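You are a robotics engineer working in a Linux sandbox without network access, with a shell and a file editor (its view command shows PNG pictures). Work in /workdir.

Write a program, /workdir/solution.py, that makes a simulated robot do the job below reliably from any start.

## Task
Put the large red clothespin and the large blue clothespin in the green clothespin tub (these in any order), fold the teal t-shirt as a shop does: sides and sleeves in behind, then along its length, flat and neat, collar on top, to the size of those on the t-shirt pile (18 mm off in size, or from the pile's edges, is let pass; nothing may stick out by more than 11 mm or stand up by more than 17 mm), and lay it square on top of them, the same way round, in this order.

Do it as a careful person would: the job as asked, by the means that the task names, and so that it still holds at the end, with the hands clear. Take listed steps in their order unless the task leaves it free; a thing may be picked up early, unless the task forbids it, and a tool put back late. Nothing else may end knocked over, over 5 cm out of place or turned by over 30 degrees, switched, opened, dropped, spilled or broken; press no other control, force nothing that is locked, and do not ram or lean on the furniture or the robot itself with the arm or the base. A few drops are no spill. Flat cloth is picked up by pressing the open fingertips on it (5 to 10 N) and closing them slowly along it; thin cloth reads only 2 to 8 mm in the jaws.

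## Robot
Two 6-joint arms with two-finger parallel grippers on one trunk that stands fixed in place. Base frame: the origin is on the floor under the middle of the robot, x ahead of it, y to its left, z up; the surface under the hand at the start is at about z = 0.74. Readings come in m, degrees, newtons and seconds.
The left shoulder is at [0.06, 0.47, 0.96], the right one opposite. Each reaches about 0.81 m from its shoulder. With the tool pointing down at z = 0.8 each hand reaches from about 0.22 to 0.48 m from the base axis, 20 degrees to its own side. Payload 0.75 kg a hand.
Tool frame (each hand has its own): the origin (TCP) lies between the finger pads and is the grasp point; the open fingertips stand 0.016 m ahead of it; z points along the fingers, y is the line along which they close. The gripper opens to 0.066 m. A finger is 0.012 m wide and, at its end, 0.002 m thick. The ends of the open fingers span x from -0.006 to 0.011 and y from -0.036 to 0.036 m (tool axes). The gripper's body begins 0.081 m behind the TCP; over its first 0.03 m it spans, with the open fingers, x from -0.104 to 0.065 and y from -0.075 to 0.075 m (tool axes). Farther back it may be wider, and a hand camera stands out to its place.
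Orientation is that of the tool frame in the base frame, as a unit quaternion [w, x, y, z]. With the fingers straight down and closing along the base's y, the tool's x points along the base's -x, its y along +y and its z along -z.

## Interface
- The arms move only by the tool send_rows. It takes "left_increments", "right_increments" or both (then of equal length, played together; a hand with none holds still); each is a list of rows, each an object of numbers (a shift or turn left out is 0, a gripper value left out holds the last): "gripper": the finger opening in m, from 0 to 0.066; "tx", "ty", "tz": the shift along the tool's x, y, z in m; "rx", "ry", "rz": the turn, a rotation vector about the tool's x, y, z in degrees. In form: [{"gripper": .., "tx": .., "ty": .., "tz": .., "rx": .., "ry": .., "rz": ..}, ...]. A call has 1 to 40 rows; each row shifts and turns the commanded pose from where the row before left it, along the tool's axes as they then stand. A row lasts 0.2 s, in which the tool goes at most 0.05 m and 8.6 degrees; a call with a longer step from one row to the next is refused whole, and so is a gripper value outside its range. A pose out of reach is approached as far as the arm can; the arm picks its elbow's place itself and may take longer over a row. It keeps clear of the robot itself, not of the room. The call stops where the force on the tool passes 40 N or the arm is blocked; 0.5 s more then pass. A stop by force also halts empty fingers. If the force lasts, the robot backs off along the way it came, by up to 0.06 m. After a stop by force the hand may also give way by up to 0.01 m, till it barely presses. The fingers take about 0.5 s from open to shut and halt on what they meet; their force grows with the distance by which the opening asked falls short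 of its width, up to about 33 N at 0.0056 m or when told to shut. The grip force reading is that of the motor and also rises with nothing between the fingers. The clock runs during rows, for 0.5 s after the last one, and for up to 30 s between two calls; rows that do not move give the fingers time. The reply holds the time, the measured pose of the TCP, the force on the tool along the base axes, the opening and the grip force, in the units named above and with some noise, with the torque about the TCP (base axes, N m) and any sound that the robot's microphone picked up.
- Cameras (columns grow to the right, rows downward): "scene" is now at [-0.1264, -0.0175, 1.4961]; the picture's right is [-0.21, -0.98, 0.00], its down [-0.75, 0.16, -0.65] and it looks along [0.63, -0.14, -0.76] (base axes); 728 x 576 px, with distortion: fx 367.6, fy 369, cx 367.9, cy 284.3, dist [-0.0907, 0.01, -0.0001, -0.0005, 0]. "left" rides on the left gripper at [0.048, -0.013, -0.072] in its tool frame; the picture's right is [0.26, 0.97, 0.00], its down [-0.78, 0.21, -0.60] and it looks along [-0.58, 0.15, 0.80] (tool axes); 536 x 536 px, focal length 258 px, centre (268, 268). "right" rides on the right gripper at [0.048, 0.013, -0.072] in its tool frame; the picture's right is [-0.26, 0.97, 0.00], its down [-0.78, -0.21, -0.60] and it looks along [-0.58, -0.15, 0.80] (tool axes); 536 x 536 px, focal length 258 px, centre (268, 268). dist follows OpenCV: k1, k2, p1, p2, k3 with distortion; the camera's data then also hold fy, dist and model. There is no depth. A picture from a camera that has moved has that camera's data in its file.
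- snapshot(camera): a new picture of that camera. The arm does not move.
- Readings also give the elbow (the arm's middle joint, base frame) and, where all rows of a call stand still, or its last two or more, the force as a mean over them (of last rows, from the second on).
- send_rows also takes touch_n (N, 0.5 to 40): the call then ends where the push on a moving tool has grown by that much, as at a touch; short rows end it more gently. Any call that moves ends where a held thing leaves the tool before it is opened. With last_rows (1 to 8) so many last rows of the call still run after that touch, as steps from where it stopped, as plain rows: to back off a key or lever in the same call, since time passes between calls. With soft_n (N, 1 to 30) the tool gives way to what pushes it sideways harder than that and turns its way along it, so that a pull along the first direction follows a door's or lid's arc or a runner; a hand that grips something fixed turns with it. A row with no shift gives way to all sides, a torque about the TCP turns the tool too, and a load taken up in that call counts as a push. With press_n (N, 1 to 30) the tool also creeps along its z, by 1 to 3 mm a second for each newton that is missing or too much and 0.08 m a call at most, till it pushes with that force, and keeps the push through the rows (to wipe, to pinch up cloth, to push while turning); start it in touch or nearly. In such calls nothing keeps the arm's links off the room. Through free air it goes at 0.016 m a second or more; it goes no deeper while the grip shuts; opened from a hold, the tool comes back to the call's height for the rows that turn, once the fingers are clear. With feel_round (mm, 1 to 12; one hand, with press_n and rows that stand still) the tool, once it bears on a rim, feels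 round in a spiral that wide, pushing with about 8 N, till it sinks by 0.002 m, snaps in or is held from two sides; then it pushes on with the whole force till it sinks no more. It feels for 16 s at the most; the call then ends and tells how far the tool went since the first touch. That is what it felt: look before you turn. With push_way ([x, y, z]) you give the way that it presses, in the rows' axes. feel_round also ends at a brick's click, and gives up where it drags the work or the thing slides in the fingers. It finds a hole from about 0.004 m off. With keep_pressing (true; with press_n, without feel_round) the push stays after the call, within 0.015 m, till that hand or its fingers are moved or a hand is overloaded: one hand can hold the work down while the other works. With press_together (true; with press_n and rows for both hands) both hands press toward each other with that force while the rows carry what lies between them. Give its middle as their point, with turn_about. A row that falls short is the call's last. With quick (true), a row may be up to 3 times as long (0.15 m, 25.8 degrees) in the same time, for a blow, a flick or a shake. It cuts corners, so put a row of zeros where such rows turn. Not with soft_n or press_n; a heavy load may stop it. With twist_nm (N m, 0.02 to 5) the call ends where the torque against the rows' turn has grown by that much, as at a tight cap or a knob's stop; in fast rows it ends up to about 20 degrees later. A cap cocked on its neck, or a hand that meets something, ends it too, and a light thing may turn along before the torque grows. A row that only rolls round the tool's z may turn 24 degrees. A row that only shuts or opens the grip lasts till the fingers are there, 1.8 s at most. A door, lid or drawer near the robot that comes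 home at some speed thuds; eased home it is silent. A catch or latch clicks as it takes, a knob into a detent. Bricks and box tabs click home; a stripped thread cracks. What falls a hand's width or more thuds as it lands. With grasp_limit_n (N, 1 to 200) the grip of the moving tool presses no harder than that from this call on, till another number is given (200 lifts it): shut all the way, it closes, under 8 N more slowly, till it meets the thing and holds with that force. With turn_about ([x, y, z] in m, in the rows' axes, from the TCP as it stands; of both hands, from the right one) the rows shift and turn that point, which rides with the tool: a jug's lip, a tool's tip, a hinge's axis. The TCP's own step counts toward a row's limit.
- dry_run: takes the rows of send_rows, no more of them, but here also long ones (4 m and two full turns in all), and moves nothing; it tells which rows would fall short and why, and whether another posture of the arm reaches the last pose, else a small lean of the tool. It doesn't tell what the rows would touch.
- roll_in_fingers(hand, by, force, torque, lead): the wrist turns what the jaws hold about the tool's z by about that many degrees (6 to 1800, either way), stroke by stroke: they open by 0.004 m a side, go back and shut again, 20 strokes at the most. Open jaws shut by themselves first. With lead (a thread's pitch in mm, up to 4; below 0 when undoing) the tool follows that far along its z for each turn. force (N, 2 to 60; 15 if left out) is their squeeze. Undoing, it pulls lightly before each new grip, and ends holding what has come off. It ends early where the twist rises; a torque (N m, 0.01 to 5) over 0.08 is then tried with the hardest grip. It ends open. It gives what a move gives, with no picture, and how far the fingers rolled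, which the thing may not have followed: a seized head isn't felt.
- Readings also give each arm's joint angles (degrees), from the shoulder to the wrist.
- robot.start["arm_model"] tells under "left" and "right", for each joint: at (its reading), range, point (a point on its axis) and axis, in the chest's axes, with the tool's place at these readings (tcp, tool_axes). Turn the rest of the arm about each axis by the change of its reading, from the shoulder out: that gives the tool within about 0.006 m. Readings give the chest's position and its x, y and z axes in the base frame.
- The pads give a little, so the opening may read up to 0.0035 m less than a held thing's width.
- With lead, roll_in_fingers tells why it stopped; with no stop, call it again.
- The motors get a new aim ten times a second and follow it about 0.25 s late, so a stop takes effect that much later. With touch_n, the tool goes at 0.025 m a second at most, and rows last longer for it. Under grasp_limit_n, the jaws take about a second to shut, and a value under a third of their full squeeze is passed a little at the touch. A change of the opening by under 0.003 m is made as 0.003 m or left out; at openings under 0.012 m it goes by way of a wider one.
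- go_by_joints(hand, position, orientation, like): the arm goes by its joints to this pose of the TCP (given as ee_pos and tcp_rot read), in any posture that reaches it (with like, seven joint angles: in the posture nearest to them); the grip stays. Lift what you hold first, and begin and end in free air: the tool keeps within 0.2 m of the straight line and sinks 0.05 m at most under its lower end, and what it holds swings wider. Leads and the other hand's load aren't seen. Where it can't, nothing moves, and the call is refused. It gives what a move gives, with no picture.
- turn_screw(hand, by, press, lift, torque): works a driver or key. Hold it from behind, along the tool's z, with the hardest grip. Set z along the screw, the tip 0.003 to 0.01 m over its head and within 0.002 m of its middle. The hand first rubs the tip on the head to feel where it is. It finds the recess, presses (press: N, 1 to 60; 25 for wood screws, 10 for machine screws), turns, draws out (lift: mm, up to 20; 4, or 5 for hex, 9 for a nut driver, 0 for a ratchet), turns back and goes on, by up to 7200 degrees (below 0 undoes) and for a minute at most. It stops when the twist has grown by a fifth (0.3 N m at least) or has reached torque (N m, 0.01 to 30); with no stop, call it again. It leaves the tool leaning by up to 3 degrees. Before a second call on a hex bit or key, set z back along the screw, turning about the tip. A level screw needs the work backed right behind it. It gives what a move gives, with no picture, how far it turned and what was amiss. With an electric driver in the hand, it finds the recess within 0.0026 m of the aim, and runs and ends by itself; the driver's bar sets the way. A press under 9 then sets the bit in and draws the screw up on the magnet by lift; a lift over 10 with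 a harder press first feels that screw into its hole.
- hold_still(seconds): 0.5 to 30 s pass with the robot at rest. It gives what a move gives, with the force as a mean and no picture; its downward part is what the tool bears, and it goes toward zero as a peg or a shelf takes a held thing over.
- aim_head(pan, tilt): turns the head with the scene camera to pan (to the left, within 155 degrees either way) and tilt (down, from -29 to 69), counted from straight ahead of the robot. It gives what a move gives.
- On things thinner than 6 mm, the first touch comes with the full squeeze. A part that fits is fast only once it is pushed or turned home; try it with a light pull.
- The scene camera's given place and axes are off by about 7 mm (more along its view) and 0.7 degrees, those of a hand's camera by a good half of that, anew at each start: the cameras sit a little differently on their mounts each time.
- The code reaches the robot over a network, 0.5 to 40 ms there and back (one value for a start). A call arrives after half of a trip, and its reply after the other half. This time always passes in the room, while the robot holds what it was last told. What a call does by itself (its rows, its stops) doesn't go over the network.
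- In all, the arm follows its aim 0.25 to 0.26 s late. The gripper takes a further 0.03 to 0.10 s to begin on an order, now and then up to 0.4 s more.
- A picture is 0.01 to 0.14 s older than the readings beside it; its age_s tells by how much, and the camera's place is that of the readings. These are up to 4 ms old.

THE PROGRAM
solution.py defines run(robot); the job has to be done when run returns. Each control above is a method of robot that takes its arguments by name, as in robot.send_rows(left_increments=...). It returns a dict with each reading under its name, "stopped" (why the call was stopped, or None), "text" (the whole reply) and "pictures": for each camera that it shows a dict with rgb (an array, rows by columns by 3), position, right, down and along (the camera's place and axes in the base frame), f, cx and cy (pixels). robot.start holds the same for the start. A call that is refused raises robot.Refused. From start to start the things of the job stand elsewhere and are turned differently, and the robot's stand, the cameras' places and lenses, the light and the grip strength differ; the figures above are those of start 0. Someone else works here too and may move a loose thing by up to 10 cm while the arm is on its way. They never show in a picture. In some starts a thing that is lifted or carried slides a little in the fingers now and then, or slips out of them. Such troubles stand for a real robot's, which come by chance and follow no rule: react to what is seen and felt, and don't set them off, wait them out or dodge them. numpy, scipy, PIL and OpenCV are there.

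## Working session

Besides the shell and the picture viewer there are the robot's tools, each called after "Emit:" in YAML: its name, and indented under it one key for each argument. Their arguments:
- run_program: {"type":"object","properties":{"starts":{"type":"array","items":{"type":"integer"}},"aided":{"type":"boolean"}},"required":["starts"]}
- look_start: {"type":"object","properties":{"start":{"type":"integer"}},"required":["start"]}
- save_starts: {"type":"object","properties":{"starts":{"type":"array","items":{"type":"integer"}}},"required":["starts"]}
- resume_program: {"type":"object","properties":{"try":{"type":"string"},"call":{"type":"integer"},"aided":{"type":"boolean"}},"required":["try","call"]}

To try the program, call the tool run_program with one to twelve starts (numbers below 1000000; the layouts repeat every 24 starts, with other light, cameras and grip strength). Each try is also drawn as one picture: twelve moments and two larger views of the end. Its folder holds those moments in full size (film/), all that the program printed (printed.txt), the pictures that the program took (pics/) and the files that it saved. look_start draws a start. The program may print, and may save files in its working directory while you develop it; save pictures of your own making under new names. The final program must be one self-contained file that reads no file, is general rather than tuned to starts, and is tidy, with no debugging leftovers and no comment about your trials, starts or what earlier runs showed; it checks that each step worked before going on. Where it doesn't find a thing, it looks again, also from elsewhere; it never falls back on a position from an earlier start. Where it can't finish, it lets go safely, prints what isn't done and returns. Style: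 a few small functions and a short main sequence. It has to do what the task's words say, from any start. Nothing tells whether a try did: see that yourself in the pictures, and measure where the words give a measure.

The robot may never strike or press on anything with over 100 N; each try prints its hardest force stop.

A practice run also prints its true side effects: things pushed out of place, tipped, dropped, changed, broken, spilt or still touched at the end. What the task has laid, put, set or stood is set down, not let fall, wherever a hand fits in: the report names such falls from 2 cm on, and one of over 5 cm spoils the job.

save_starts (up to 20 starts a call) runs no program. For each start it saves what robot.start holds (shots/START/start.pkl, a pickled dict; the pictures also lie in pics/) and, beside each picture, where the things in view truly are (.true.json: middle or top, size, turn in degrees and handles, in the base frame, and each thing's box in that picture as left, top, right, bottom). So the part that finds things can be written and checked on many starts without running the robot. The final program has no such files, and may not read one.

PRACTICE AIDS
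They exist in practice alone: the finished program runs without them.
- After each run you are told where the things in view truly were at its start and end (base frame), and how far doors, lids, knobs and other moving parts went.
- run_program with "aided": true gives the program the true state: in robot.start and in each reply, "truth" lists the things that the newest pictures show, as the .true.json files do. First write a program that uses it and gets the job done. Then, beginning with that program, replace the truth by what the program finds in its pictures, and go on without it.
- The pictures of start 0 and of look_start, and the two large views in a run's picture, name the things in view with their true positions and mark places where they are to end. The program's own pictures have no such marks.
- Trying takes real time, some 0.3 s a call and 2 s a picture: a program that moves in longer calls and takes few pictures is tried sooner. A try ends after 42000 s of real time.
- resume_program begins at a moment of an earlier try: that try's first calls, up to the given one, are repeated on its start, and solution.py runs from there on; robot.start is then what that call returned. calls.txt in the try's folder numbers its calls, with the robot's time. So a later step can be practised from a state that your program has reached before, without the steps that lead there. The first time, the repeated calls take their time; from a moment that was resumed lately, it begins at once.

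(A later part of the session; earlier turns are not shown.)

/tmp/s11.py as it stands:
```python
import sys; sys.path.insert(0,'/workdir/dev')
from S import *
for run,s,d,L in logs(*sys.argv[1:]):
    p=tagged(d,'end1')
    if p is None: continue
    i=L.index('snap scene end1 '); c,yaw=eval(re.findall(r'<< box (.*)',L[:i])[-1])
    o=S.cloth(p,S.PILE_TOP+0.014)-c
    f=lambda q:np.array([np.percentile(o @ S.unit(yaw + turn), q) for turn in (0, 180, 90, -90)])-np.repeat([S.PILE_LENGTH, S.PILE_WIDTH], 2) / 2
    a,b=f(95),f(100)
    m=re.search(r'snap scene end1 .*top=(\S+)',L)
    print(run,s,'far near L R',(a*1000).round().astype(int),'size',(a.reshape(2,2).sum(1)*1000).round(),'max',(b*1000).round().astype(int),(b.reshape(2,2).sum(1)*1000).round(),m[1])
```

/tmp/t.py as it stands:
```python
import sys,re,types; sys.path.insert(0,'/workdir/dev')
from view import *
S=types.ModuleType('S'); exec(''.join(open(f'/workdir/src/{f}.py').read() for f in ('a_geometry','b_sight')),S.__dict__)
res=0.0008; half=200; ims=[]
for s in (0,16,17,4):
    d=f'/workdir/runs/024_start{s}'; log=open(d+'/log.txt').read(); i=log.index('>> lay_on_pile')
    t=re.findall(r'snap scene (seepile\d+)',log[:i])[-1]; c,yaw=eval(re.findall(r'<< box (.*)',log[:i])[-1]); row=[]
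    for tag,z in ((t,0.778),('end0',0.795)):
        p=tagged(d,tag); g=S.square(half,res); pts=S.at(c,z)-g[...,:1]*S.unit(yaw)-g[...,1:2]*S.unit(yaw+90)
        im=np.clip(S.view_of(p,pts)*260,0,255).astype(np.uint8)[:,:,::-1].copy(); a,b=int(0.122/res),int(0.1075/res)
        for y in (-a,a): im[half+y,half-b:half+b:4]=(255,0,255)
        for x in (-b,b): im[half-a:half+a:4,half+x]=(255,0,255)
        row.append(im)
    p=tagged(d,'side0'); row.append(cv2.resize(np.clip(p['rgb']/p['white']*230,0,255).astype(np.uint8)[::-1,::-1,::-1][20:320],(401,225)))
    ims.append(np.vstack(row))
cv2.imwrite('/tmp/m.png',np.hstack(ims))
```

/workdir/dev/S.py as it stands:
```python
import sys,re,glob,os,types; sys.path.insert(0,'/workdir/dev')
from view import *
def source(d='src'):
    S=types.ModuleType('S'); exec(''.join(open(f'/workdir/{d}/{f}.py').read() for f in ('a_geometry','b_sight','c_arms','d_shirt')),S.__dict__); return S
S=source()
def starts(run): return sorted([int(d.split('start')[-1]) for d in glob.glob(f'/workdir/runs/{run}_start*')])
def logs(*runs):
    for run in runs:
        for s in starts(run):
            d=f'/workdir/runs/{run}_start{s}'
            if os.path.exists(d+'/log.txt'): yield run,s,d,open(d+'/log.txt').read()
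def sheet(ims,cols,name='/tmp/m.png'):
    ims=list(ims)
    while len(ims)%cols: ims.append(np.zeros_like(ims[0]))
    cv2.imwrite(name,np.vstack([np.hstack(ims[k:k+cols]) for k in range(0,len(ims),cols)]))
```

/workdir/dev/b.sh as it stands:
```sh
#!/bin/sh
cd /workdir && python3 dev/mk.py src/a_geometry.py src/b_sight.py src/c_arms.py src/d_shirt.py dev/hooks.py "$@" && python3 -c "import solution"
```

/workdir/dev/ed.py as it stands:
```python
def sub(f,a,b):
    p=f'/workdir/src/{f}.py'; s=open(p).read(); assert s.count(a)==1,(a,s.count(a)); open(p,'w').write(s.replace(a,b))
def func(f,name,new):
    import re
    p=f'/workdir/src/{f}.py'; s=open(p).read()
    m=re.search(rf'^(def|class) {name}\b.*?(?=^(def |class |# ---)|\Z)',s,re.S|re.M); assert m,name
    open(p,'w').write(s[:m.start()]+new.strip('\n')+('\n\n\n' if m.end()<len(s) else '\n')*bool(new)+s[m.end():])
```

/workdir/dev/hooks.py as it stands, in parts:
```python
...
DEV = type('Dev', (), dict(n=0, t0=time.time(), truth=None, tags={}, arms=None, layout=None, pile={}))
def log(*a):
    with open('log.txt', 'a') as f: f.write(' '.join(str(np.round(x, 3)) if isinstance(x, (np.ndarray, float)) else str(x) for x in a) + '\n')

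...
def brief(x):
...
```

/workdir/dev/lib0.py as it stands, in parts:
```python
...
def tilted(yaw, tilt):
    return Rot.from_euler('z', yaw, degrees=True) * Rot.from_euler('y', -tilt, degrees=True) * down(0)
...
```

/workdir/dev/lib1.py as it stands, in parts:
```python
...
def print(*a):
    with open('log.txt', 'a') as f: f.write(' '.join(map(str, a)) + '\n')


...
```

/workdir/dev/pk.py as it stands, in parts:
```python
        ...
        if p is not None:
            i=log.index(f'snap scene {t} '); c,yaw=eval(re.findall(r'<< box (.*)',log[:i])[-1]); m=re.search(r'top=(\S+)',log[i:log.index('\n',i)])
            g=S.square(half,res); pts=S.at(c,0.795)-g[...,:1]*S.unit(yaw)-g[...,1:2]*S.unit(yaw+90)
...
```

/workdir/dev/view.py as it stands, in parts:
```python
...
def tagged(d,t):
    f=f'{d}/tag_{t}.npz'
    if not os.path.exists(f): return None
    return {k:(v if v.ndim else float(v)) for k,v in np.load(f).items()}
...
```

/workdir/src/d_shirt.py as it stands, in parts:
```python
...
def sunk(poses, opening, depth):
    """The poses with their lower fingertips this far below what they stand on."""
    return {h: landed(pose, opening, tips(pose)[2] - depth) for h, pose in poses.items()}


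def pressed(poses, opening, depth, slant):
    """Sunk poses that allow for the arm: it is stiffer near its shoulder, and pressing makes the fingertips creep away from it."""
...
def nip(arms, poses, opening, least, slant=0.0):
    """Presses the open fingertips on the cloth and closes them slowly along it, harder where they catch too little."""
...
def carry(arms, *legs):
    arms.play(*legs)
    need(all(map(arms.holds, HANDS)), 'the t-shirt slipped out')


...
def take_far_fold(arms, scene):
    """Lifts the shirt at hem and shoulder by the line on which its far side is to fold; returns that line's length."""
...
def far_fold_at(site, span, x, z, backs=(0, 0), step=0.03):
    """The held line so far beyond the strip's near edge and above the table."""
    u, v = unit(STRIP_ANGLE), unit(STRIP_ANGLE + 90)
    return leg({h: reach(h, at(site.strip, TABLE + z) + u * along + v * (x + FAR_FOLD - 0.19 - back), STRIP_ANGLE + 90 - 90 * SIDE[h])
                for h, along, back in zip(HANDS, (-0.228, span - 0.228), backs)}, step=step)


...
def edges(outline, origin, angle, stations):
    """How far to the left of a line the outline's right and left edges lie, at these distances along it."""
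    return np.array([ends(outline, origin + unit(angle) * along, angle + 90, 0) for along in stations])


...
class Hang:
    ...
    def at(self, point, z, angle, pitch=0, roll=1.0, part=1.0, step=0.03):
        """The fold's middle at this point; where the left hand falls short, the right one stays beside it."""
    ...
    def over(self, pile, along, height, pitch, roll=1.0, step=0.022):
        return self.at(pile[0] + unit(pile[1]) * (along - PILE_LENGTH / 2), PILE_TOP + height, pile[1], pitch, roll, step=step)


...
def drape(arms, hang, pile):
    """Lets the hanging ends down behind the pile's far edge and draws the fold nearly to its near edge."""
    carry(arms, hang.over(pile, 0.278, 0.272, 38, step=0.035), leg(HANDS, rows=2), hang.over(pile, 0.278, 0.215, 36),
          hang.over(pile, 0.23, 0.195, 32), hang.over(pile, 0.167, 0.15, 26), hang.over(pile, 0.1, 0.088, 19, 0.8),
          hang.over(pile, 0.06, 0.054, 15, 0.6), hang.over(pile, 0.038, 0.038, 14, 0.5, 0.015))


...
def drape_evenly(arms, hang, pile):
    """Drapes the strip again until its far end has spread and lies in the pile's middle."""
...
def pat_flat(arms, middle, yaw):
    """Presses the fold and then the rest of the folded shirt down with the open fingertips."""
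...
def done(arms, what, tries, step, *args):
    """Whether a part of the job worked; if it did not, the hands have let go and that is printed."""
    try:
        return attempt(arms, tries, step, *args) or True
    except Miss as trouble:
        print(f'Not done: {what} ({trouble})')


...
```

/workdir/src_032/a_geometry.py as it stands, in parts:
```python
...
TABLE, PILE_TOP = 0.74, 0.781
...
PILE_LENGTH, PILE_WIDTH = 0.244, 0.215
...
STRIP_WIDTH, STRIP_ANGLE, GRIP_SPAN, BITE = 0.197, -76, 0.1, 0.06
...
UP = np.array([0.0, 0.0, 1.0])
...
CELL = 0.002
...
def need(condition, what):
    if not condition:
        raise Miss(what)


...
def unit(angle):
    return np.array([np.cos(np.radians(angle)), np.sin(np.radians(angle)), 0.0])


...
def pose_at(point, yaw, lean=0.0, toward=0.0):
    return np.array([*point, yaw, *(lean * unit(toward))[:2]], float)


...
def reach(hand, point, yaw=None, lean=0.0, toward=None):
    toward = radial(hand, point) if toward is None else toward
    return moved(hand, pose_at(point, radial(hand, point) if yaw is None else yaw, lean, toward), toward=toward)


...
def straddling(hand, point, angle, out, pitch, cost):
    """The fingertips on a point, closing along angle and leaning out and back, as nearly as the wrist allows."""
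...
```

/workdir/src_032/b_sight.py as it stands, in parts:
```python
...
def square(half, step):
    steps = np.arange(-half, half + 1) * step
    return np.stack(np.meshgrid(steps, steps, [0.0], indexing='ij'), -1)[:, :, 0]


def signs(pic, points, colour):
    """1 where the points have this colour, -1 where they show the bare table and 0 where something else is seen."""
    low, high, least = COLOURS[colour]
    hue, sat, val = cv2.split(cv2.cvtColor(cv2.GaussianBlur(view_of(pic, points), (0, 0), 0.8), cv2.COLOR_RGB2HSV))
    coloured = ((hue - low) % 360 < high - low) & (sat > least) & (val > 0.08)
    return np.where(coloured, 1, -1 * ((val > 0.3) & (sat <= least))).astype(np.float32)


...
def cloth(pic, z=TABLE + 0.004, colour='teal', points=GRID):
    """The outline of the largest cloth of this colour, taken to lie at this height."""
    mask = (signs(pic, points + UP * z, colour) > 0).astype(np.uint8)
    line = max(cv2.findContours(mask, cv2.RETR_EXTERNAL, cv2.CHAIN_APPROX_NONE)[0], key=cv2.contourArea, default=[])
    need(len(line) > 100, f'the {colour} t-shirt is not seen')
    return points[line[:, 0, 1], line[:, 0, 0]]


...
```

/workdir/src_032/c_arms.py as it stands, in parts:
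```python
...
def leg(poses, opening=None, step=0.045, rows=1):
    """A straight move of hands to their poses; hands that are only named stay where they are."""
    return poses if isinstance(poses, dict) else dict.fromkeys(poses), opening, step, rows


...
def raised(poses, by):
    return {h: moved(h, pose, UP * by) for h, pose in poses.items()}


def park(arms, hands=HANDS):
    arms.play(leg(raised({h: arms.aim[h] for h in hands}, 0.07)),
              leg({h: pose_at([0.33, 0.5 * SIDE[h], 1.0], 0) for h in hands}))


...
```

```bash
cd /workdir; cat > /tmp/s15.py <<'E'
import sys; sys.path.insert(0,'/workdir/dev')
from S import *
from collections import defaultdict
R=defaultdict(list)
for run,s,d,L in logs(*sys.argv[1:]):
    for part in L.split('>> pinch')[1:]:
        if '<< pinch' not in part: continue
        a,b=part.split('<< pinch')[:2]
        kind=re.search(r'snap (?:left|right) ([a-z]+)',a)[1]
        for h in 'lr':
            w=[float(x)*1e3 for x in re.findall(rf'r=\d+ {h} \[.*w=(\S+)',a) if float(x)<0.025]
            n=re.findall(rf'r=\d+ {h} \[.*w=(\S+)',b)
            if w and n: R[kind,h].append('/'.join(f'{x:.1f}' for x in w)+f'>{float(n[0])*1e3:.1f}')
for k,v in R.items(): print(k,*v)
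E
python3 /tmp/s15.py 030 031 032
```

```text
('spread', 'l') 5.2>4.9 5.4>2.8 6.2>4.5 3.8>3.4 2.2>1.9 4.4>3.6 5.3>4.7 5.9>5.1 4.5>3.9 6.3>5.2 5.5>4.7 6.3>5.4 4.2>3.5 5.0>4.8 4.4>3.8 3.5>2.8 4.8>3.7 6.6>4.6 6.0>3.4 4.1>3.8 5.1>4.7 7.3>5.7 4.5>1.6 6.0>3.6 6.3>4.2 6.2>5.5 6.6>6.1 3.6>3.1 3.9>3.6 3.8>3.5 7.2>6.4 5.5>5.1 5.4>3.0 4.1>4.0 5.5>2.0 5.9>3.2 6.8>6.0 4.3>3.9
('taketrailing', 'r') 5.2>2.4 5.8>1.8 1.9>1.9 5.3>3.4 3.5>3.2 2.9>2.7 4.3>2.2 5.9>2.7 2.2>2.2 5.6>3.0 4.7>2.9 4.3>3.4 2.4>2.4 6.2>3.1 1.9>1.7 3.5>3.5 5.1>4.1 5.9>2.8 4.2>3.6 4.9>2.2 4.3>2.3 4.7>4.0 5.1>3.8 4.2>2.4 5.5>2.3 4.8>4.0 4.4>2.2 4.1>3.6 2.2>2.2 5.3>2.3 4.4>2.8 5.5>2.3 5.1>4.5 6.7>3.2 4.8>2.2 2.1>2.1 5.2>2.3 5.2>4.3
('laybyhem', 'l') 2.8>2.5 4.6>2.6 4.6>3.8 3.5>2.2 4.2>2.3 4.7>2.8 5.7>2.7 4.5>2.8 3.0>3.0 3.0>2.9 2.9>2.9 4.4>2.6 5.0>2.8 2.7>2.7 3.2>3.2 2.7>2.7 4.2>2.4 2.1>2.1 2.7>2.7 4.7>4.3 5.3>3.2 2.6>2.6 5.4>4.8 4.2>3.6 4.6>2.4 2.7>2.6 2.2>2.2 4.0>3.7 2.8>2.4 4.3>2.7 4.5>3.9 3.4>3.4 1.8>1.8 2.9>2.9 3.9>3.6 2.4>2.4
('laybyhem', 'r') 2.9>2.9 5.6>5.0 3.8>2.3 4.3>3.8 4.2>2.5 2.2>2.2 2.4>2.2 5.6>2.2 3.0>3.0 2.1>2.1 5.8>3.2 4.8>3.1 3.4>3.4 4.6>2.5 4.9>2.4 4.1>2.0 5.3>3.2 1.8>1.8 4.6>2.4 4.7>2.3 4.3>2.5 3.5>3.5 2.4>2.4 4.4>2.1 4.6>4.4 2.9>2.9 4.9>2.9 4.6>2.8 3.2>1.6 3.9>3.1 2.4>2.1 5.4>3.1 5.2>3.1 5.3>2.9 5.2>3.1 2.0>1.9
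('laybyside', 'l') 5.0>3.2 4.6>4.1 3.8>2.4 4.6>4.2 5.6>3.4 3.8>3.8 3.0>3.0 2.7>2.7 4.3>4.3 3.4>3.2 4.7>2.8 5.1>4.6 4.5>2.8 4.1>4.1 4.0>2.9 4.9>4.8 2.7>2.7 2.4>2.4 4.0>2.6 4.5>4.2 3.2>2.5 5.3>4.9 3.1>3.1 4.6>2.8 3.1>3.1 4.6>3.0 4.3>4.3 4.3>4.0 3.5>3.2 5.4>3.0 4.0>2.3 4.4>4.4 4.1>3.9 4.6>3.1 4.4>2.8 5.9>4.3 3.0>3.0 4.7>4.1 3.4>3.2 4.4>4.4
('laybyside', 'r') 6.2>2.8 4.9>2.8 4.6>2.8 4.1>3.4 2.7>2.4 4.9>2.7 3.0>2.7 4.6>2.7 4.9>2.7 3.2>2.7 4.0>1.9 0.0/3.0>2.7 3.1>2.8 1.9>1.9 0.0/4.0>3.6 3.7>1.9 4.1>3.7 2.7>2.7 3.3>2.4 4.8>2.8 4.7>2.7 3.8>3.5 2.0>2.0 5.6>2.4 1.8>1.8 4.6>2.7 4.7>2.3 1.8>1.8 3.8>1.9 4.5>1.8 5.3>3.0 3.7>3.3 3.9>3.6 5.5>2.6 3.6>3.2 3.5>2.7 4.2>1.8 0.0/2.9>2.7 4.5>2.0 7.6>2.9 4.2>3.6 3.8>3.5
('taketrailing', 'l') 4.3>4.1 6.6>3.6
('turnover', 'l') 7.6>4.4 8.2>4.3 7.5>3.4 6.0>2.9 6.5>2.9
('turnover', 'r') 3.8>3.7 4.4>2.7 2.7>2.6 5.8>4.9 2.4>2.2
('takefarfold', 'l') 5.4>3.0 4.9>2.3 5.4>3.5 3.8>3.8 7.1>3.4 5.9>3.2 5.6>3.1 4.4>4.4 7.0>3.2 5.3>4.9 4.8>4.4 5.3>4.5 6.3>3.0 6.6>3.5 5.4>3.1 4.6>4.6 5.7>5.2 5.7>3.0 5.5>4.7 4.3>3.7 4.8>4.2 6.9>3.3 7.4>4.0 6.2>3.5 5.5>3.4 7.0>3.6 5.2>4.4 2.3/3.9>3.5 5.7>4.8 5.6>4.5 4.2>3.6 5.7>3.6 2.1/3.1/7.0>3.4 6.2>3.2
('takefarfold', 'r') 5.1>5.0 3.8>3.4 3.2/4.3>3.8 5.3>4.8 5.0>3.4 4.3>4.1 6.7>3.9 4.4>4.1 5.9>3.4 7.0>3.6 4.6>4.4 5.0>4.5 5.1>3.2 7.0>3.8 5.1>4.4 5.3>3.5 5.7>5.2 3.0/4.3>4.3 4.7>4.3 6.0>3.2 0.0/3.8>3.8 6.0>3.3 6.5>3.4 5.3>4.8 4.3>3.6 6.4>3.6 6.0>3.2 6.6>3.5 5.1>4.5 3.2/4.1>4.1 6.5>3.4 3.8>3.4 5.2>3.1 6.5>3.2
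('drag', 'r') 6.8>6.5 7.0>6.7 4.6>4.3 6.3>4.4 7.8>6.6 6.3>5.3 3.7>3.7 4.7>4.0 6.1>4.2 6.8>4.2 6.3>3.6 6.1>4.5 7.6>6.5 6.2>4.1
('drawup', 'l') 4.3>4.1 4.0>3.9
```

```bash
cd /workdir/dev; cat ed.py; cat > /tmp/e33.py <<'E'
import sys; sys.path.insert(0,'/workdir/dev')
from ed import sub, func
sub('a_geometry',"BITE = 0.197, -76","BITE = 0.194, -76")
sub('a_geometry',"'teal': (162, 203, 0.22), 'blue': (212, 240, 0.33)}","'teal': (162, 203, 0.22), 'blue': (212, 240, 0.33), 'orange or yellow': (5, 65, 0.45)}")
sub('a_geometry',"PILE_LENGTH, PILE_WIDTH = 0.244, 0.215\n","PILE_LENGTH, PILE_WIDTH, LET_PASS = 0.244, 0.215, 0.018\n")
func('d_shirt','nip','''def nip(arms, poses, opening, least, slant=0.0, lift=0.0):
    """Presses the open fingertips on the cloth and closes them slowly along it, harder where they catch too little."""
    todo = poses
    for depth in (0.012, 0.018, 0.025):
        arms.play(leg(sunk(todo, opening, -0.015), opening), leg(sunk(todo, opening, -0.003)),
                  leg(pressed(todo, opening, depth - 0.003, slant), step=0.016),
                  leg(pressed(todo, 0.014, depth + 0.003, slant), 0.014, rows=3), leg(pressed(todo, 0, depth, slant), 0.0))
        if lift:
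            arms.play(leg(sunk(poses, 0, -lift), rows=2))
        todo = {h: pose for h, pose in todo.items() if arms.width(h) < least}
        if not todo or depth > 0.02:
            break
        opening = min(opening + 0.007, 0.066)
        if lift:
            arms.play(leg(sunk(poses, 0, 0), rows=2))
        arms.play(leg(sunk(todo, 0, 0), 0.03, rows=2), leg(sunk(todo, opening, -0.03), opening))
    need(all(map(arms.holds, poses)), 'the fingers caught no cloth')
''')
sub('d_shirt',"BITE, 0.0056, 0.65)","BITE, 0.0048, 0.65, 0.018)")
sub('d_shirt',"""        step, *args = (spread,) if moves[-4:] == [move[0]] * 4 else move
""","""        repeats = 2 if move[0] is turn_over else 4
        step, *args = (spread,) if moves[-repeats:] == [move[0]] * repeats else move
""")
sub('d_shirt',"return far_fold_at(site, span, x + more, z + more, backs, step)","return far_fold_at(site, span, x - more / 2, z + more, backs, step)")
sub('d_shirt',"0.19 + 2 * wider, 0.028","0.19 + wider / 2, 0.028")
sub('d_shirt',"take_far_fold(arms, scene), STRIP_WIDTH - 0.193","take_far_fold(arms, scene), 0.005")
sub('d_shirt',"max(0.405, front + 0.165)","max(0.41, front + 0.145)")
sub('d_shirt',"self.roll, self.wider, self.skew = 22, 0.018, -0.006","self.roll, self.wider, self.skew, self.aside = 22, 0.018, 0.003, -0.002")
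sub('d_shirt',"""        return self.at(pile[0] + unit(pile[1]) * (along - PILE_LENGTH / 2), PILE_TOP + height, pile[1], pitch, roll, step=step)
""","""        \"\"\"The fold so far beyond the pile's near edge and above its top.\"\"\"
        middle, yaw = pile
        point = middle + unit(yaw) * (along - PILE_LENGTH / 2) + unit(yaw + 90) * self.aside * min(along / 0.2, 1)
        return self.at(point, PILE_TOP + height, yaw, pitch, roll, step=step)
""")
func('d_shirt','drape_evenly','''def drape_evenly(arms, hang, pile):
    """Drapes the strip again until its far end has spread and lies in the pile's middle."""
    for drapes in range(1, 5):
        drape(arms, hang, pile)
        sides = edges(cloth(arms.look(), PILE_TOP + 0.014), *pile, (0.05, 0.07, 0.09))
        aside, width = (sides.max() + sides.min()) / 2, np.ptp(sides)
        if drapes == 4 or abs(aside) < 0.006 and width > PILE_WIDTH + (0.004 if drapes == 1 else -0.006):
            return
        hang.skew = np.clip(hang.skew + aside, -0.02, 0.02)
        hang.aside -= np.clip(0.45 * aside, -0.01, 0.01)
        carry(arms, hang.over(pile, 0.1, 0.13, 20, 0.8, 0.04), hang.over(pile, 0.18, 0.21, 31, step=0.04))
''')
sub('d_shirt',"""    pat_flat(arms, *pile)
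    check_edges(arms, *pile)
""","""    pat_flat(arms, *pile)
    check_side(arms, *pile)
    check_edges(arms, *pile)
""")
sub('d_shirt',"""    arms.play(leg(raised(legs[0][0], 0.05)), *legs)
    park(arms, ['right'])
""","""    arms.play(leg(raised(legs[0][0], 0.05)), *legs, leg(raised(legs[-1][0], 0.07)))
""")
func('d_shirt','check_edges','''def check_side(arms, middle, yaw):
    """Looks at the stack from the right for cloth that hangs down or stands up; the pile below tells how the camera is tilted."""
    beside = middle - unit(yaw + 90) * 0.18
    arms.play(*(leg({'right': straddling('right', at(beside, z), yaw, out, 0, (1, 12, 3))}) for z, out in ((0.9, 60), (0.831, 71))))
    pic, cells = arms.look('right'), square(250, 0.001)[130:330]
    park(arms, ['right'])
    points = middle + cells[..., :1] * UP + cells[..., 1:2] * unit(yaw)
    shirt, pile = (cloth(pic, 0.8, colour, points[:rows]) @ np.c_[unit(yaw), UP] for colour, rows in (('teal', 200), ('orange or yellow', 110)))
    pile = cv2.moments(pile.astype(np.float32))
    need(pile['m00'] > 0.016, 'the t-shirt hangs over the side of the pile')
    tilt = pile['mu11'] / pile['mu20'] + 0.06
    top = (shirt[:, 1] - (shirt[:, 0] - pile['m10'] / pile['m00']) * tilt).max() - 0.765 * pile['m01'] / pile['m00']
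    need(top < 0.0795, 'a crease stands up from the t-shirt')


def check_edges(arms, middle, yaw):
    scene, cells = arms.look(), square(100, CELL)
    outline = cloth(scene, PILE_TOP + 0.014) - middle
    out, most = np.percentile([outline @ unit(yaw + turn) for turn in (0, 180, 90, -90)], (95, 100), axis=1)
    need((most - out).max() < 0.012, 'a part of the t-shirt sticks out')
    out -= np.repeat([PILE_LENGTH, PILE_WIDTH], 2) / 2
    need(abs(np.r_[out, out[::2] + out[1::2]]).max() < LET_PASS, 'the t-shirt does not lie square on the pile')
    beside = np.maximum(abs(cells @ unit(yaw)) - PILE_LENGTH / 2, abs(cells @ unit(yaw + 90)) - PILE_WIDTH / 2) > LET_PASS
    need((signs(scene, at(middle, PILE_TOP - 0.01) + cells, 'orange')[beside] > 0).sum() < 150, 'the pile has been moved')
''')
sub('d_shirt',"done(arms, 'the t-shirt', 3, fold_onto_pile, site)","done(arms, 'the t-shirt', 4, fold_onto_pile, site)")
E
python3 /tmp/e33.py; cat > /tmp/c1.py <<'E'
import sys; sys.path.insert(0,'/workdir/dev')
from S import *
class A:
    aim={'right':S.pose_at([0.4,-0.3,0.9],0)}
    def play(s,*l): s.l=l
    def look(s,c='scene'): return tagged(s.d,'end1' if c=='scene' else 'side1')
S.park=lambda *a:None
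for run,s,d,L in logs('029','030','031','032'):
    a=A(); a.d=d
    if 'snap scene end1 ' not in L: continue
    i=L.index('snap scene end1 '); c,yaw=eval(re.findall(r'<< box (.*)',L[:i])[-1]); c=np.array(c)
    out=[]
    for f in (S.check_side,S.check_edges)[run!='032':]:
        try: f(a,c,yaw); out.append('ok')
        except S.Miss as m: out.append(str(m))
    cells=S.square(100,0.002)
    beside = np.maximum(abs(cells @ S.unit(yaw)) - .122, abs(cells @ S.unit(yaw + 90)) - .1075) > .018
    p=S.straddling('right', S.at(c-S.unit(yaw+90)*0.18, 0.831), yaw, 71, 0, (1, 12, 3))
    print(run,s,out,(S.signs(a.look(), S.at(c, 0.771) + cells, 'orange')[beside] > 0).sum(),np.hypot(*p[4:]).round(),re.search(r'snap scene end1 .*top=(\S+)',L)[1])
E
python3 /tmp/c1.py
```

```text
def sub(f,a,b):
    p=f'/workdir/src/{f}.py'; s=open(p).read(); assert s.count(a)==1,(a,s.count(a)); open(p,'w').write(s.replace(a,b))
def func(f,name,new):
    import re
    p=f'/workdir/src/{f}.py'; s=open(p).read()
    m=re.search(rf'^(def|class) {name}\b.*?(?=^(def |class |# ---)|\Z)',s,re.S|re.M); assert m,name
    open(p,'w').write(s[:m.start()]+new.strip('\n')+('\n\n\n' if m.end()<len(s) else '\n')*bool(new)+s[m.end():])
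029 6 ['a part of the t-shirt sticks out'] 0 71.0 0.812
029 26 ['ok'] 0 71.0 0.812
029 31 ['ok'] 0 71.0 0.812
029 32 ['ok'] 0 71.0 0.812
029 33 ['ok'] 0 71.0 0.812
029 35 ['ok'] 0 71.0 0.815
029 36 ['ok'] 0 71.0 0.814
029 41 ['ok'] 0 71.0 0.813
029 42 ['ok'] 0 71.0 0.816
029 44 ['ok'] 0 71.0 0.828
029 45 ['a part of the t-shirt sticks out'] 0 71.0 0.826
029 46 ['ok'] 0 71.0 0.815
030 4 ['ok'] 0 71.0 0.816
030 6 ['ok'] 0 71.0 0.821
030 7 ['ok'] 0 71.0 0.812
030 13 ['ok'] 0 71.0 0.813
030 17 ['ok'] 1 71.0 0.815
030 20 ['the t-shirt does not lie square on the pile'] 0 71.0 0.811
030 22 ['ok'] 0 71.0 0.812
030 35 ['ok'] 0 71.0 0.811
030 44 ['the t-shirt does not lie square on the pile'] 0 71.0 0.812
030 45 ['the t-shirt does not lie square on the pile'] 0 71.0 0.815
030 46 ['ok'] 0 71.0 0.81
031 48 ['ok'] 0 71.0 0.809
031 52 ['ok'] 0 71.0 0.815
031 54 ['ok'] 0 71.0 0.817
031 55 ['ok'] 0 71.0 0.818
031 59 ['ok'] 0 71.0 0.827
031 60 ['ok'] 0 71.0 0.819
031 61 ['ok'] 0 71.0 0.81
031 65 ['ok'] 0 71.0 0.811
031 68 ['ok'] 0 71.0 0.812
031 69 ['the t-shirt does not lie square on the pile'] 0 71.0 0.823
031 70 ['ok'] 0 71.0 0.814
031 71 ['ok'] 0 71.0 0.813
032 73 ['ok', 'ok'] 0 71.0 0.81
032 76 ['ok', 'ok'] 0 71.0 0.815
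032 82 ['ok', 'ok'] 0 71.0 0.818
032 83 ['ok', 'the t-shirt does not lie square on the pile'] 0 71.0 0.814
032 87 ['ok', 'ok'] 0 71.0 0.817
032 91 ['ok', 'ok'] 0 71.0 0.812
032 92 ['the t-shirt hangs over the side of the pile', 'a part of the t-shirt sticks out'] 0 71.0 0.818
032 93 ['the t-shirt hangs over the side of the pile', 'the t-shirt does not lie square on the pile'] 0 71.0 0.819
032 94 ['ok', 'the t-shirt does not lie square on the pile'] 0 71.0 0.812
032 107 ['ok', 'ok'] 0 71.0 0.812
032 117 ['a crease stands up from the t-shirt', 'ok'] 0 71.0 0.843
```

```bash
cd /workdir; cat dev/pk.py; COLS=4 RES=0.00075 python3 dev/pk.py 029 all end1; python3 /tmp/s11.py 029 030 031
```

```text
"""pk.py run starts tags: packets in the pile's frame (last seen pile pose before the lay)"""
import sys,re; sys.path.insert(0,'/workdir/dev')
from view import *
import types
S=types.ModuleType('S'); exec(''.join(open(f'/workdir/src/{f}.py').read() for f in ('a_geometry','b_sight')),S.__dict__)
run=sys.argv[1]; starts=sys.argv[2].split(','); tags=sys.argv[3].split(','); res=float(os.environ.get('RES',0.0014)); half=int(0.165/res)
if starts==['all']: starts=sorted([d.split('start')[-1] for d in glob.glob(f'/workdir/runs/{run}_start*')],key=int)
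ims=[]
for s in starts:
    d=f'/workdir/runs/{run}_start{s}'; log=open(d+'/log.txt').read()
    if '>> lay_on_pile' not in log: continue
    for t in tags:
        p=tagged(d,t); im=np.zeros((2*half+1,2*half+1,3),np.uint8)
        if p is not None:
            i=log.index(f'snap scene {t} '); c,yaw=eval(re.findall(r'<< box (.*)',log[:i])[-1]); m=re.search(r'top=(\S+)',log[i:log.index('\n',i)])
            g=S.square(half,res); pts=S.at(c,0.795)-g[...,:1]*S.unit(yaw)-g[...,1:2]*S.unit(yaw+90)
            im=np.clip(S.view_of(p,pts)*250,0,255).astype(np.uint8)[:,:,::-1].copy()
            a,b=int(0.122/res),int(0.1075/res)
            for y in (-a,a): im[half+y,half-b:half+b:4]=(255,0,255)
            for x in (-b,b): im[half-a:half+a:4,half+x]=(255,0,255)
            cv2.putText(im,f'{s} {t} {m and m[1]}',(2,13),0,0.45,(0,0,200),1,cv2.LINE_AA)
        ims.append(im)
cols=int(os.environ.get('COLS',0)) or len(tags)
while len(ims)%cols: ims.append(np.zeros_like(ims[0]))
cv2.imwrite('/tmp/m.png',np.vstack([np.hstack(ims[k:k+cols]) for k in range(0,len(ims),cols)]))
029 6 far near L R [-8  5  4  5] size [-2.  9.] max [9 7 6 8] [16. 14.] 0.812
029 26 far near L R [ 3 -3  6  0] size [-0.  7.] max [11 -2 14  3] [10. 17.] 0.812
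029 31 far near L R [-2 -2  0 -3] size [-4. -2.] max [ 5  1  5 -1] [6. 4.] 0.812
029 32 far near L R [4 1 1 3] size [5. 4.] max [7 2 4 5] [9. 9.] 0.812
029 33 far near L R [0 3 4 0] size [3. 4.] max [2 4 7 2] [ 7. 10.] 0.812
029 35 far near L R [-10  14  -1  -5] size [ 5. -6.] max [-6 16  4 -4] [10.  0.] 0.815
029 36 far near L R [1 0 2 1] size [1. 2.] max [6 3 5 4] [9. 9.] 0.814
029 41 far near L R [-1 -1  8 -3] size [-1.  5.] max [ 3  1 11 -1] [ 4. 10.] 0.813
029 42 far near L R [-5 -2  0 -1] size [-7. -1.] max [-3 -1  5  1] [-4.  6.] 0.816
029 44 far near L R [-9  9 -4 -1] size [ 0. -5.] max [-3 11 -2  2] [ 8. -0.] 0.828
029 45 far near L R [-8 14 21  6] size [ 6. 27.] max [ 5 17 24 10] [23. 34.] 0.826
029 46 far near L R [-3  7  1 -1] size [4. 0.] max [ 0 10  5  1] [9. 6.] 0.815
030 4 far near L R [-8  3  7 -6] size [-6.  1.] max [-1  5  9 -2] [4. 7.] 0.816
030 6 far near L R [-7  6  5  4] size [-1.  9.] max [ 2  8  7 11] [10. 17.] 0.821
030 7 far near L R [ 2 -3  5 -2] size [-1.  3.] max [ 7 -2 13  1] [ 6. 14.] 0.812
030 13 far near L R [-1  1  5  8] size [-1. 12.] max [ 4  3  9 16] [ 6. 25.] 0.813
030 17 far near L R [ 4 -6  4  3] size [-2.  7.] max [ 6 -4  6  6] [ 2. 12.] 0.815
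030 20 far near L R [ 0  4  9 13] size [ 3. 21.] max [ 7  6 15 15] [13. 30.] 0.811
030 22 far near L R [-12   8   8  -3] size [-4.  4.] max [-10  10  10  -2] [0. 8.] 0.812
030 35 far near L R [-7  8 12  2] size [ 1. 14.] max [ 0 10 17  4] [10. 22.] 0.811
030 44 far near L R [ 6  3 15 14] size [ 9. 29.] max [12  4 22 18] [16. 40.] 0.812
030 45 far near L R [-6  4 29 17] size [-2. 46.] max [ 5  7 34 23] [11. 58.] 0.815
030 46 far near L R [-7 10 14  3] size [ 3. 17.] max [-2 13 16  4] [11. 20.] 0.81
031 48 far near L R [-3  1  5  2] size [-1.  6.] max [1 3 9 4] [ 4. 13.] 0.809
031 52 far near L R [ 0 -1  3  7] size [-1. 10.] max [ 6  1  8 10] [ 6. 18.] 0.815
031 54 far near L R [-1 -2 -2  2] size [-3.  1.] max [3 0 3 5] [2. 8.] 0.817
031 55 far near L R [-5  2 -5  0] size [-3. -5.] max [-2  3 -2  4] [1. 2.] 0.818
031 59 far near L R [-5 11  3  4] size [6. 8.] max [ 0 14  7  6] [13. 13.] 0.827
031 60 far near L R [-6 11 -6 -6] size [  5. -11.] max [-2 14 -3 -3] [11. -6.] 0.819
031 61 far near L R [-6  2 10  0] size [-4. 11.] max [-3  3 13  4] [ 1. 17.] 0.81
031 65 far near L R [-1 -4  8  1] size [-5.  9.] max [ 7 -3 10  3] [ 4. 13.] 0.811
031 68 far near L R [-2  5 -1  4] size [3. 4.] max [0 7 1 9] [ 8. 11.] 0.812
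031 69 far near L R [-7  0 38 31] size [-7. 69.] max [-5  2 45 42] [-3. 87.] 0.823
031 70 far near L R [-10   1   4  -1] size [-9.  3.] max [-6  2  8  1] [-4.  9.] 0.814
031 71 far near L R [-11  11  -1  -2] size [-0. -3.] max [-2 12  2  1] [10.  3.] 0.813
```

View /tmp/m.png

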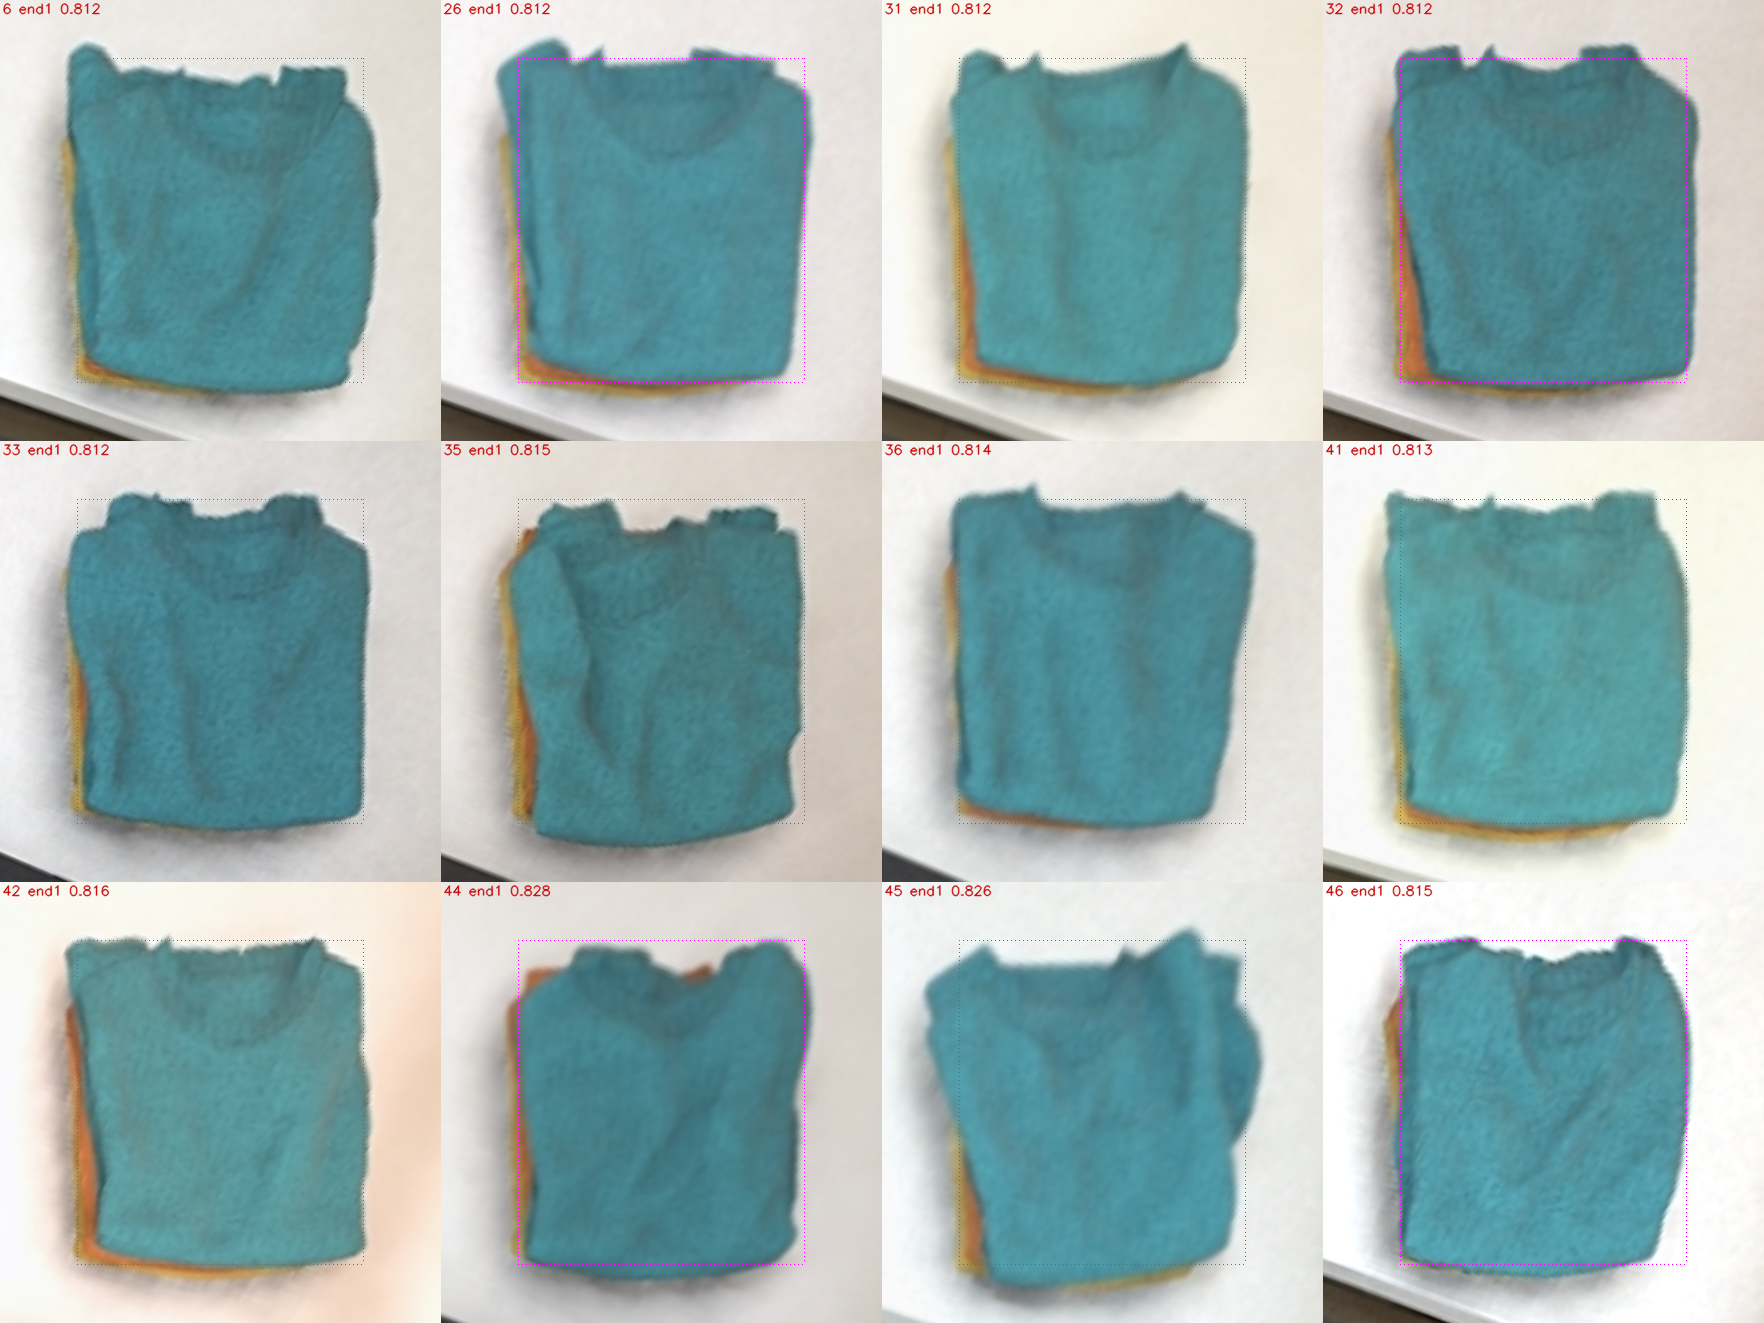

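```bash
cd /workdir/dev; python3 - <<'E'
from ed import sub
sub('d_shirt',"else edge @ u) - 0.018","else edge @ u) - 0.02")
E
cat > x033.py <<'E'


def experiment():
    global edges, check_edges, check_side, drape, next_move, done, to_go, need, put_pile_back, horizon_tilt, lay_out
    _edges, _drape, _next, _done, _check, _side, _to_go, _need, _back, _hor, _lay = edges, drape, next_move, done, check_edges, check_side, to_go, need, put_pile_back, horizon_tilt, lay_out
    DEV.round = DEV.moves = 0; DEV.drape = -1
    def edges(*a):
        e = _edges(*a); log('   edges', sys._getframe(1).f_code.co_name, (e * 1000).astype(int).tolist()); return e
    def packet(arms, pile, tag):
        o = cloth(arms.look('scene', tag), PILE_TOP + 0.014)
        e = _edges(o, pile[0], pile[1], (-0.1, -0.05, 0, 0.05, 0.085)); f = _edges(o, pile[0], pile[1] - 90, (-0.08, -0.055, 0, 0.055, 0.08))
        log('PACKET', tag, 'R', (e[:, 0] * 1000).astype(int), 'L', (e[:, 1] * 1000).astype(int), 'near', (f[:, 0] * 1000).astype(int), 'far', (f[:, 1] * 1000).astype(int))
    def to_go(arms, hand, *pile):
        r = _to_go(arms, hand, *pile); log('TOGO', hand, round(r * 1000)); return r
    def horizon_tilt(pic):
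        r = _hor(pic); log('HORIZON', r); return r
    def need(ok, what):
        v = sys._getframe(1).f_locals
        if 'crease' in str(what): log('TOP', round(v['top'] + 0.7423, 4), 'bare', round(v['pile']['m00'], 4))
        if 'square' in str(what): log('OUT', (v['out'] * 1000).round())
        _need(ok, what)
    def drape(arms, hang, pile):
        DEV.drape += 1
        _drape(arms, hang, pile); log('DRAPE', DEV.drape, brief(hang), brief(pile))
    def check_side(arms, *pile):
        DEV.round += 1
        try: _side(arms, *pile)
        finally: packet(arms, pile, f'end{DEV.round}')
    def lay_out(*a):
        DEV.moves = 0; return _lay(*a)
    def next_move(*a):
        DEV.moves += 1; _need(DEV.moves < 12, 'move cap'); return _next(*a)
    def done(arms, what, tries, step, *args):
        r = _done(arms, what, 2 if step.__name__ == 'fold_onto_pile' else tries, step, *args)
        if 'tub back' in what:
            arms.play(leg({'right': reach('right', [0.6, -0.6, 1.12], 0)})); arms.look('scene', 'final')
        return r
E
cp x033.py x.py; cd ..; sh dev/b.sh dev/x.py; cd /tmp && python3 /workdir/dev/t.py 0 | tail -5; cat /workdir/dev/t.py
```

```text
WRIST left [0.38 0.38 0.77] [0. 4. 8.] t 264.0
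WRIST left [0.38  0.38  0.771] [0. 5. 8.] t 264.7
WRIST left [0.38  0.38  0.773] [0. 5. 8.] t 264.9
Not done: the t-shirt (the orange or yellow t-shirt is not seen)
0 503.4
"""Dry run of the shirt stages with made-up pictures: python3 dev/t.py [layout ...]"""
import sys,glob,os; sys.path[:0]=['/workdir','/workdir/dev']
from fake import *
from view import tagged
import solution as S, cv2
os.makedirs('/tmp/dry',exist_ok=True); os.chdir('/tmp/dry'); open('log.txt','w').close()
S.offset=lambda *a: np.zeros(3)
real=lambda t,s=0: tagged(f'/workdir/runs/020_start{s}',t)
base=real('flat')
def synth(poly,pile=None,Y=0):
    p=dict(base); im=np.zeros_like(p['rgb']); im[:]=p['white'].astype(np.uint8)
    if pile is not None:
        q=np.array([pile+S.unit(Y)[:2]*a*0.114+S.unit(Y+90)[:2]*b*0.104 for a,b in ((1,1),(1,-1),(-1,-1),(-1,1))])
        cv2.fillPoly(im,[(S.project(p,np.c_[q,np.full(4,0.78)])*16).astype(np.int32)],(225,115,50),shift=4)
    uv=S.project(p,np.c_[poly,np.full(len(poly),0.745)]); cv2.fillPoly(im,[(uv*16).astype(np.int32)],(70,150,150),shift=4)
    p['rgb']=im; return p
half=[(0,0.172),(0.26,0.172),(0.255,0.2),(0.36,0.25),(0.415,0.165),(0.447,0.1075),(0.48,0.055),(0.466,0.02)]
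sh=np.array(half+[(u,-v) for u,v in half[::-1]])
def place(uv,o,a): return np.array(o)+uv[:,:1]*S.unit(a)[:2]+uv[:,1:]*S.unit(a+90)[:2]
X=float(os.environ.get('X',0.405))
def script():
    strip=lambda: place(np.c_[sh[:,0]-0.238,sh[:,1].clip(-0.095,0.095)],[X,0.14],S.STRIP_ANGLE)
    pk=np.c_[np.maximum(sh[:,0],0.238)-0.36,np.clip(sh[:,1],-0.1075,0.1075)]
    return dict(layout=[real('heap'),real('lay1'),real('flat'),real('R')]*2, pulloff=[synth(place(pk,[0.415,-0.2],14))], taketrailing=[synth(np.array([[0.38,0.38],[0.33,0.1],[0.36,-0.02],[0.42,0.0],[0.5,-0.02],[0.5,0.1]]))]*2+[synth(np.array([[0.38,-0.38],[0.33,-0.1],[0.36,0.02],[0.42,0.0],[0.5,0.02],[0.5,-0.1]]))], spread=[synth(np.array([[0.38,0.38],[0.33,0.1],[0.36,-0.02],[0.42,0.0],[0.5,-0.02],[0.5,0.1]]))],
      foldontopile=[synth(strip())]*2, seepile=[synth(strip(),[0.48,-0.52],0)]*2+[synth(strip(),[0.45,-0.35],18),synth(strip(),[max(0.415,X-0.045),-0.205],14)]+[synth(strip(),[max(0.415,X-0.045),-0.205],14),synth(strip(),[0.45,-0.35],18)]+[synth(strip(),[0.48,-0.52],0)]*2+[synth(strip(),[0.45,-0.35],18),synth(strip(),[max(0.415,X-0.045),-0.205],14)]+[synth(place(pk,[0.48,-0.52],0))]*3, foldsides=[synth(strip())]*49, leavefold=[synth(place(pk,[0.415,-0.2],14))]*9, drapeevenly=[synth(place(pk,[max(0.415,X-0.045)+0.015,-0.2],14))]*9, packet=[synth(place(pk,[0.415,-0.2],14))]*49, checkedges=[synth(place(pk,[0.415,-0.2],14))]*9, init=[real('start')])
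class F(Fake):
    def snapshot(s,camera):
        f=sys._getframe(1)
        while f.f_code.co_name in ('call','look','_new_look','wrapped','<genexpr>'): f=f.f_back
        q=s.pics.get(f.f_code.co_name.replace('_',''),[]) if camera=='scene' else []
        return {'pictures':{camera:q.pop(0) if q else base}}
    def send_rows(s,**k):
        k0=k; n=max(len(v) for v in k.values())
        for i in range(n):
            r=Fake.send_rows(s,**{a:v[i:i+1] for a,v in k.items()}); r['t']=round(r['t']-0.5*(i<n-1),1)
            P=[]
            for h in S.HANDS:
                R=Rot.from_quat(np.roll(r[h+'_tcp_rot'],-1)); P.append(r[h+'_ee_pos']+R.apply(BODY))
            d=S.cKDTree(P[0]).query(P[1])[0].min()
            if d<0.02: print('CLOSE',round(d,3),r['t'],np.round(r['left_ee_pos'],3))
        for h in S.HANDS:
            if r[h+'_grip_width']==0.004: r[h+'_grip_width']=0.007
        return r
BODY=np.array([[x,y,z] for x in np.linspace(-0.104,0.065,18) for y in np.linspace(-0.075,0.075,7) for z in (-0.081,-0.111) if abs(y)<0.03 or abs(x)<0.035])
S.stow_pin=S.carry_tub=lambda *a: None
S.find=lambda *a: (None,(np.zeros(3),0))
for N in [int(a) for a in sys.argv[1:]] or [0]:
    R=F(N,{}); 
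    if hasattr(S,'experiment'):
        S.DEV.layout=N; S.experiment(); del S.experiment
    R.pics=script(); R.start['pictures']['scene']=base; S.run(R); print(N,R.r['t'])
```

```bash
cd /workdir; cp -r src src_033
```

```text
(no output)
```

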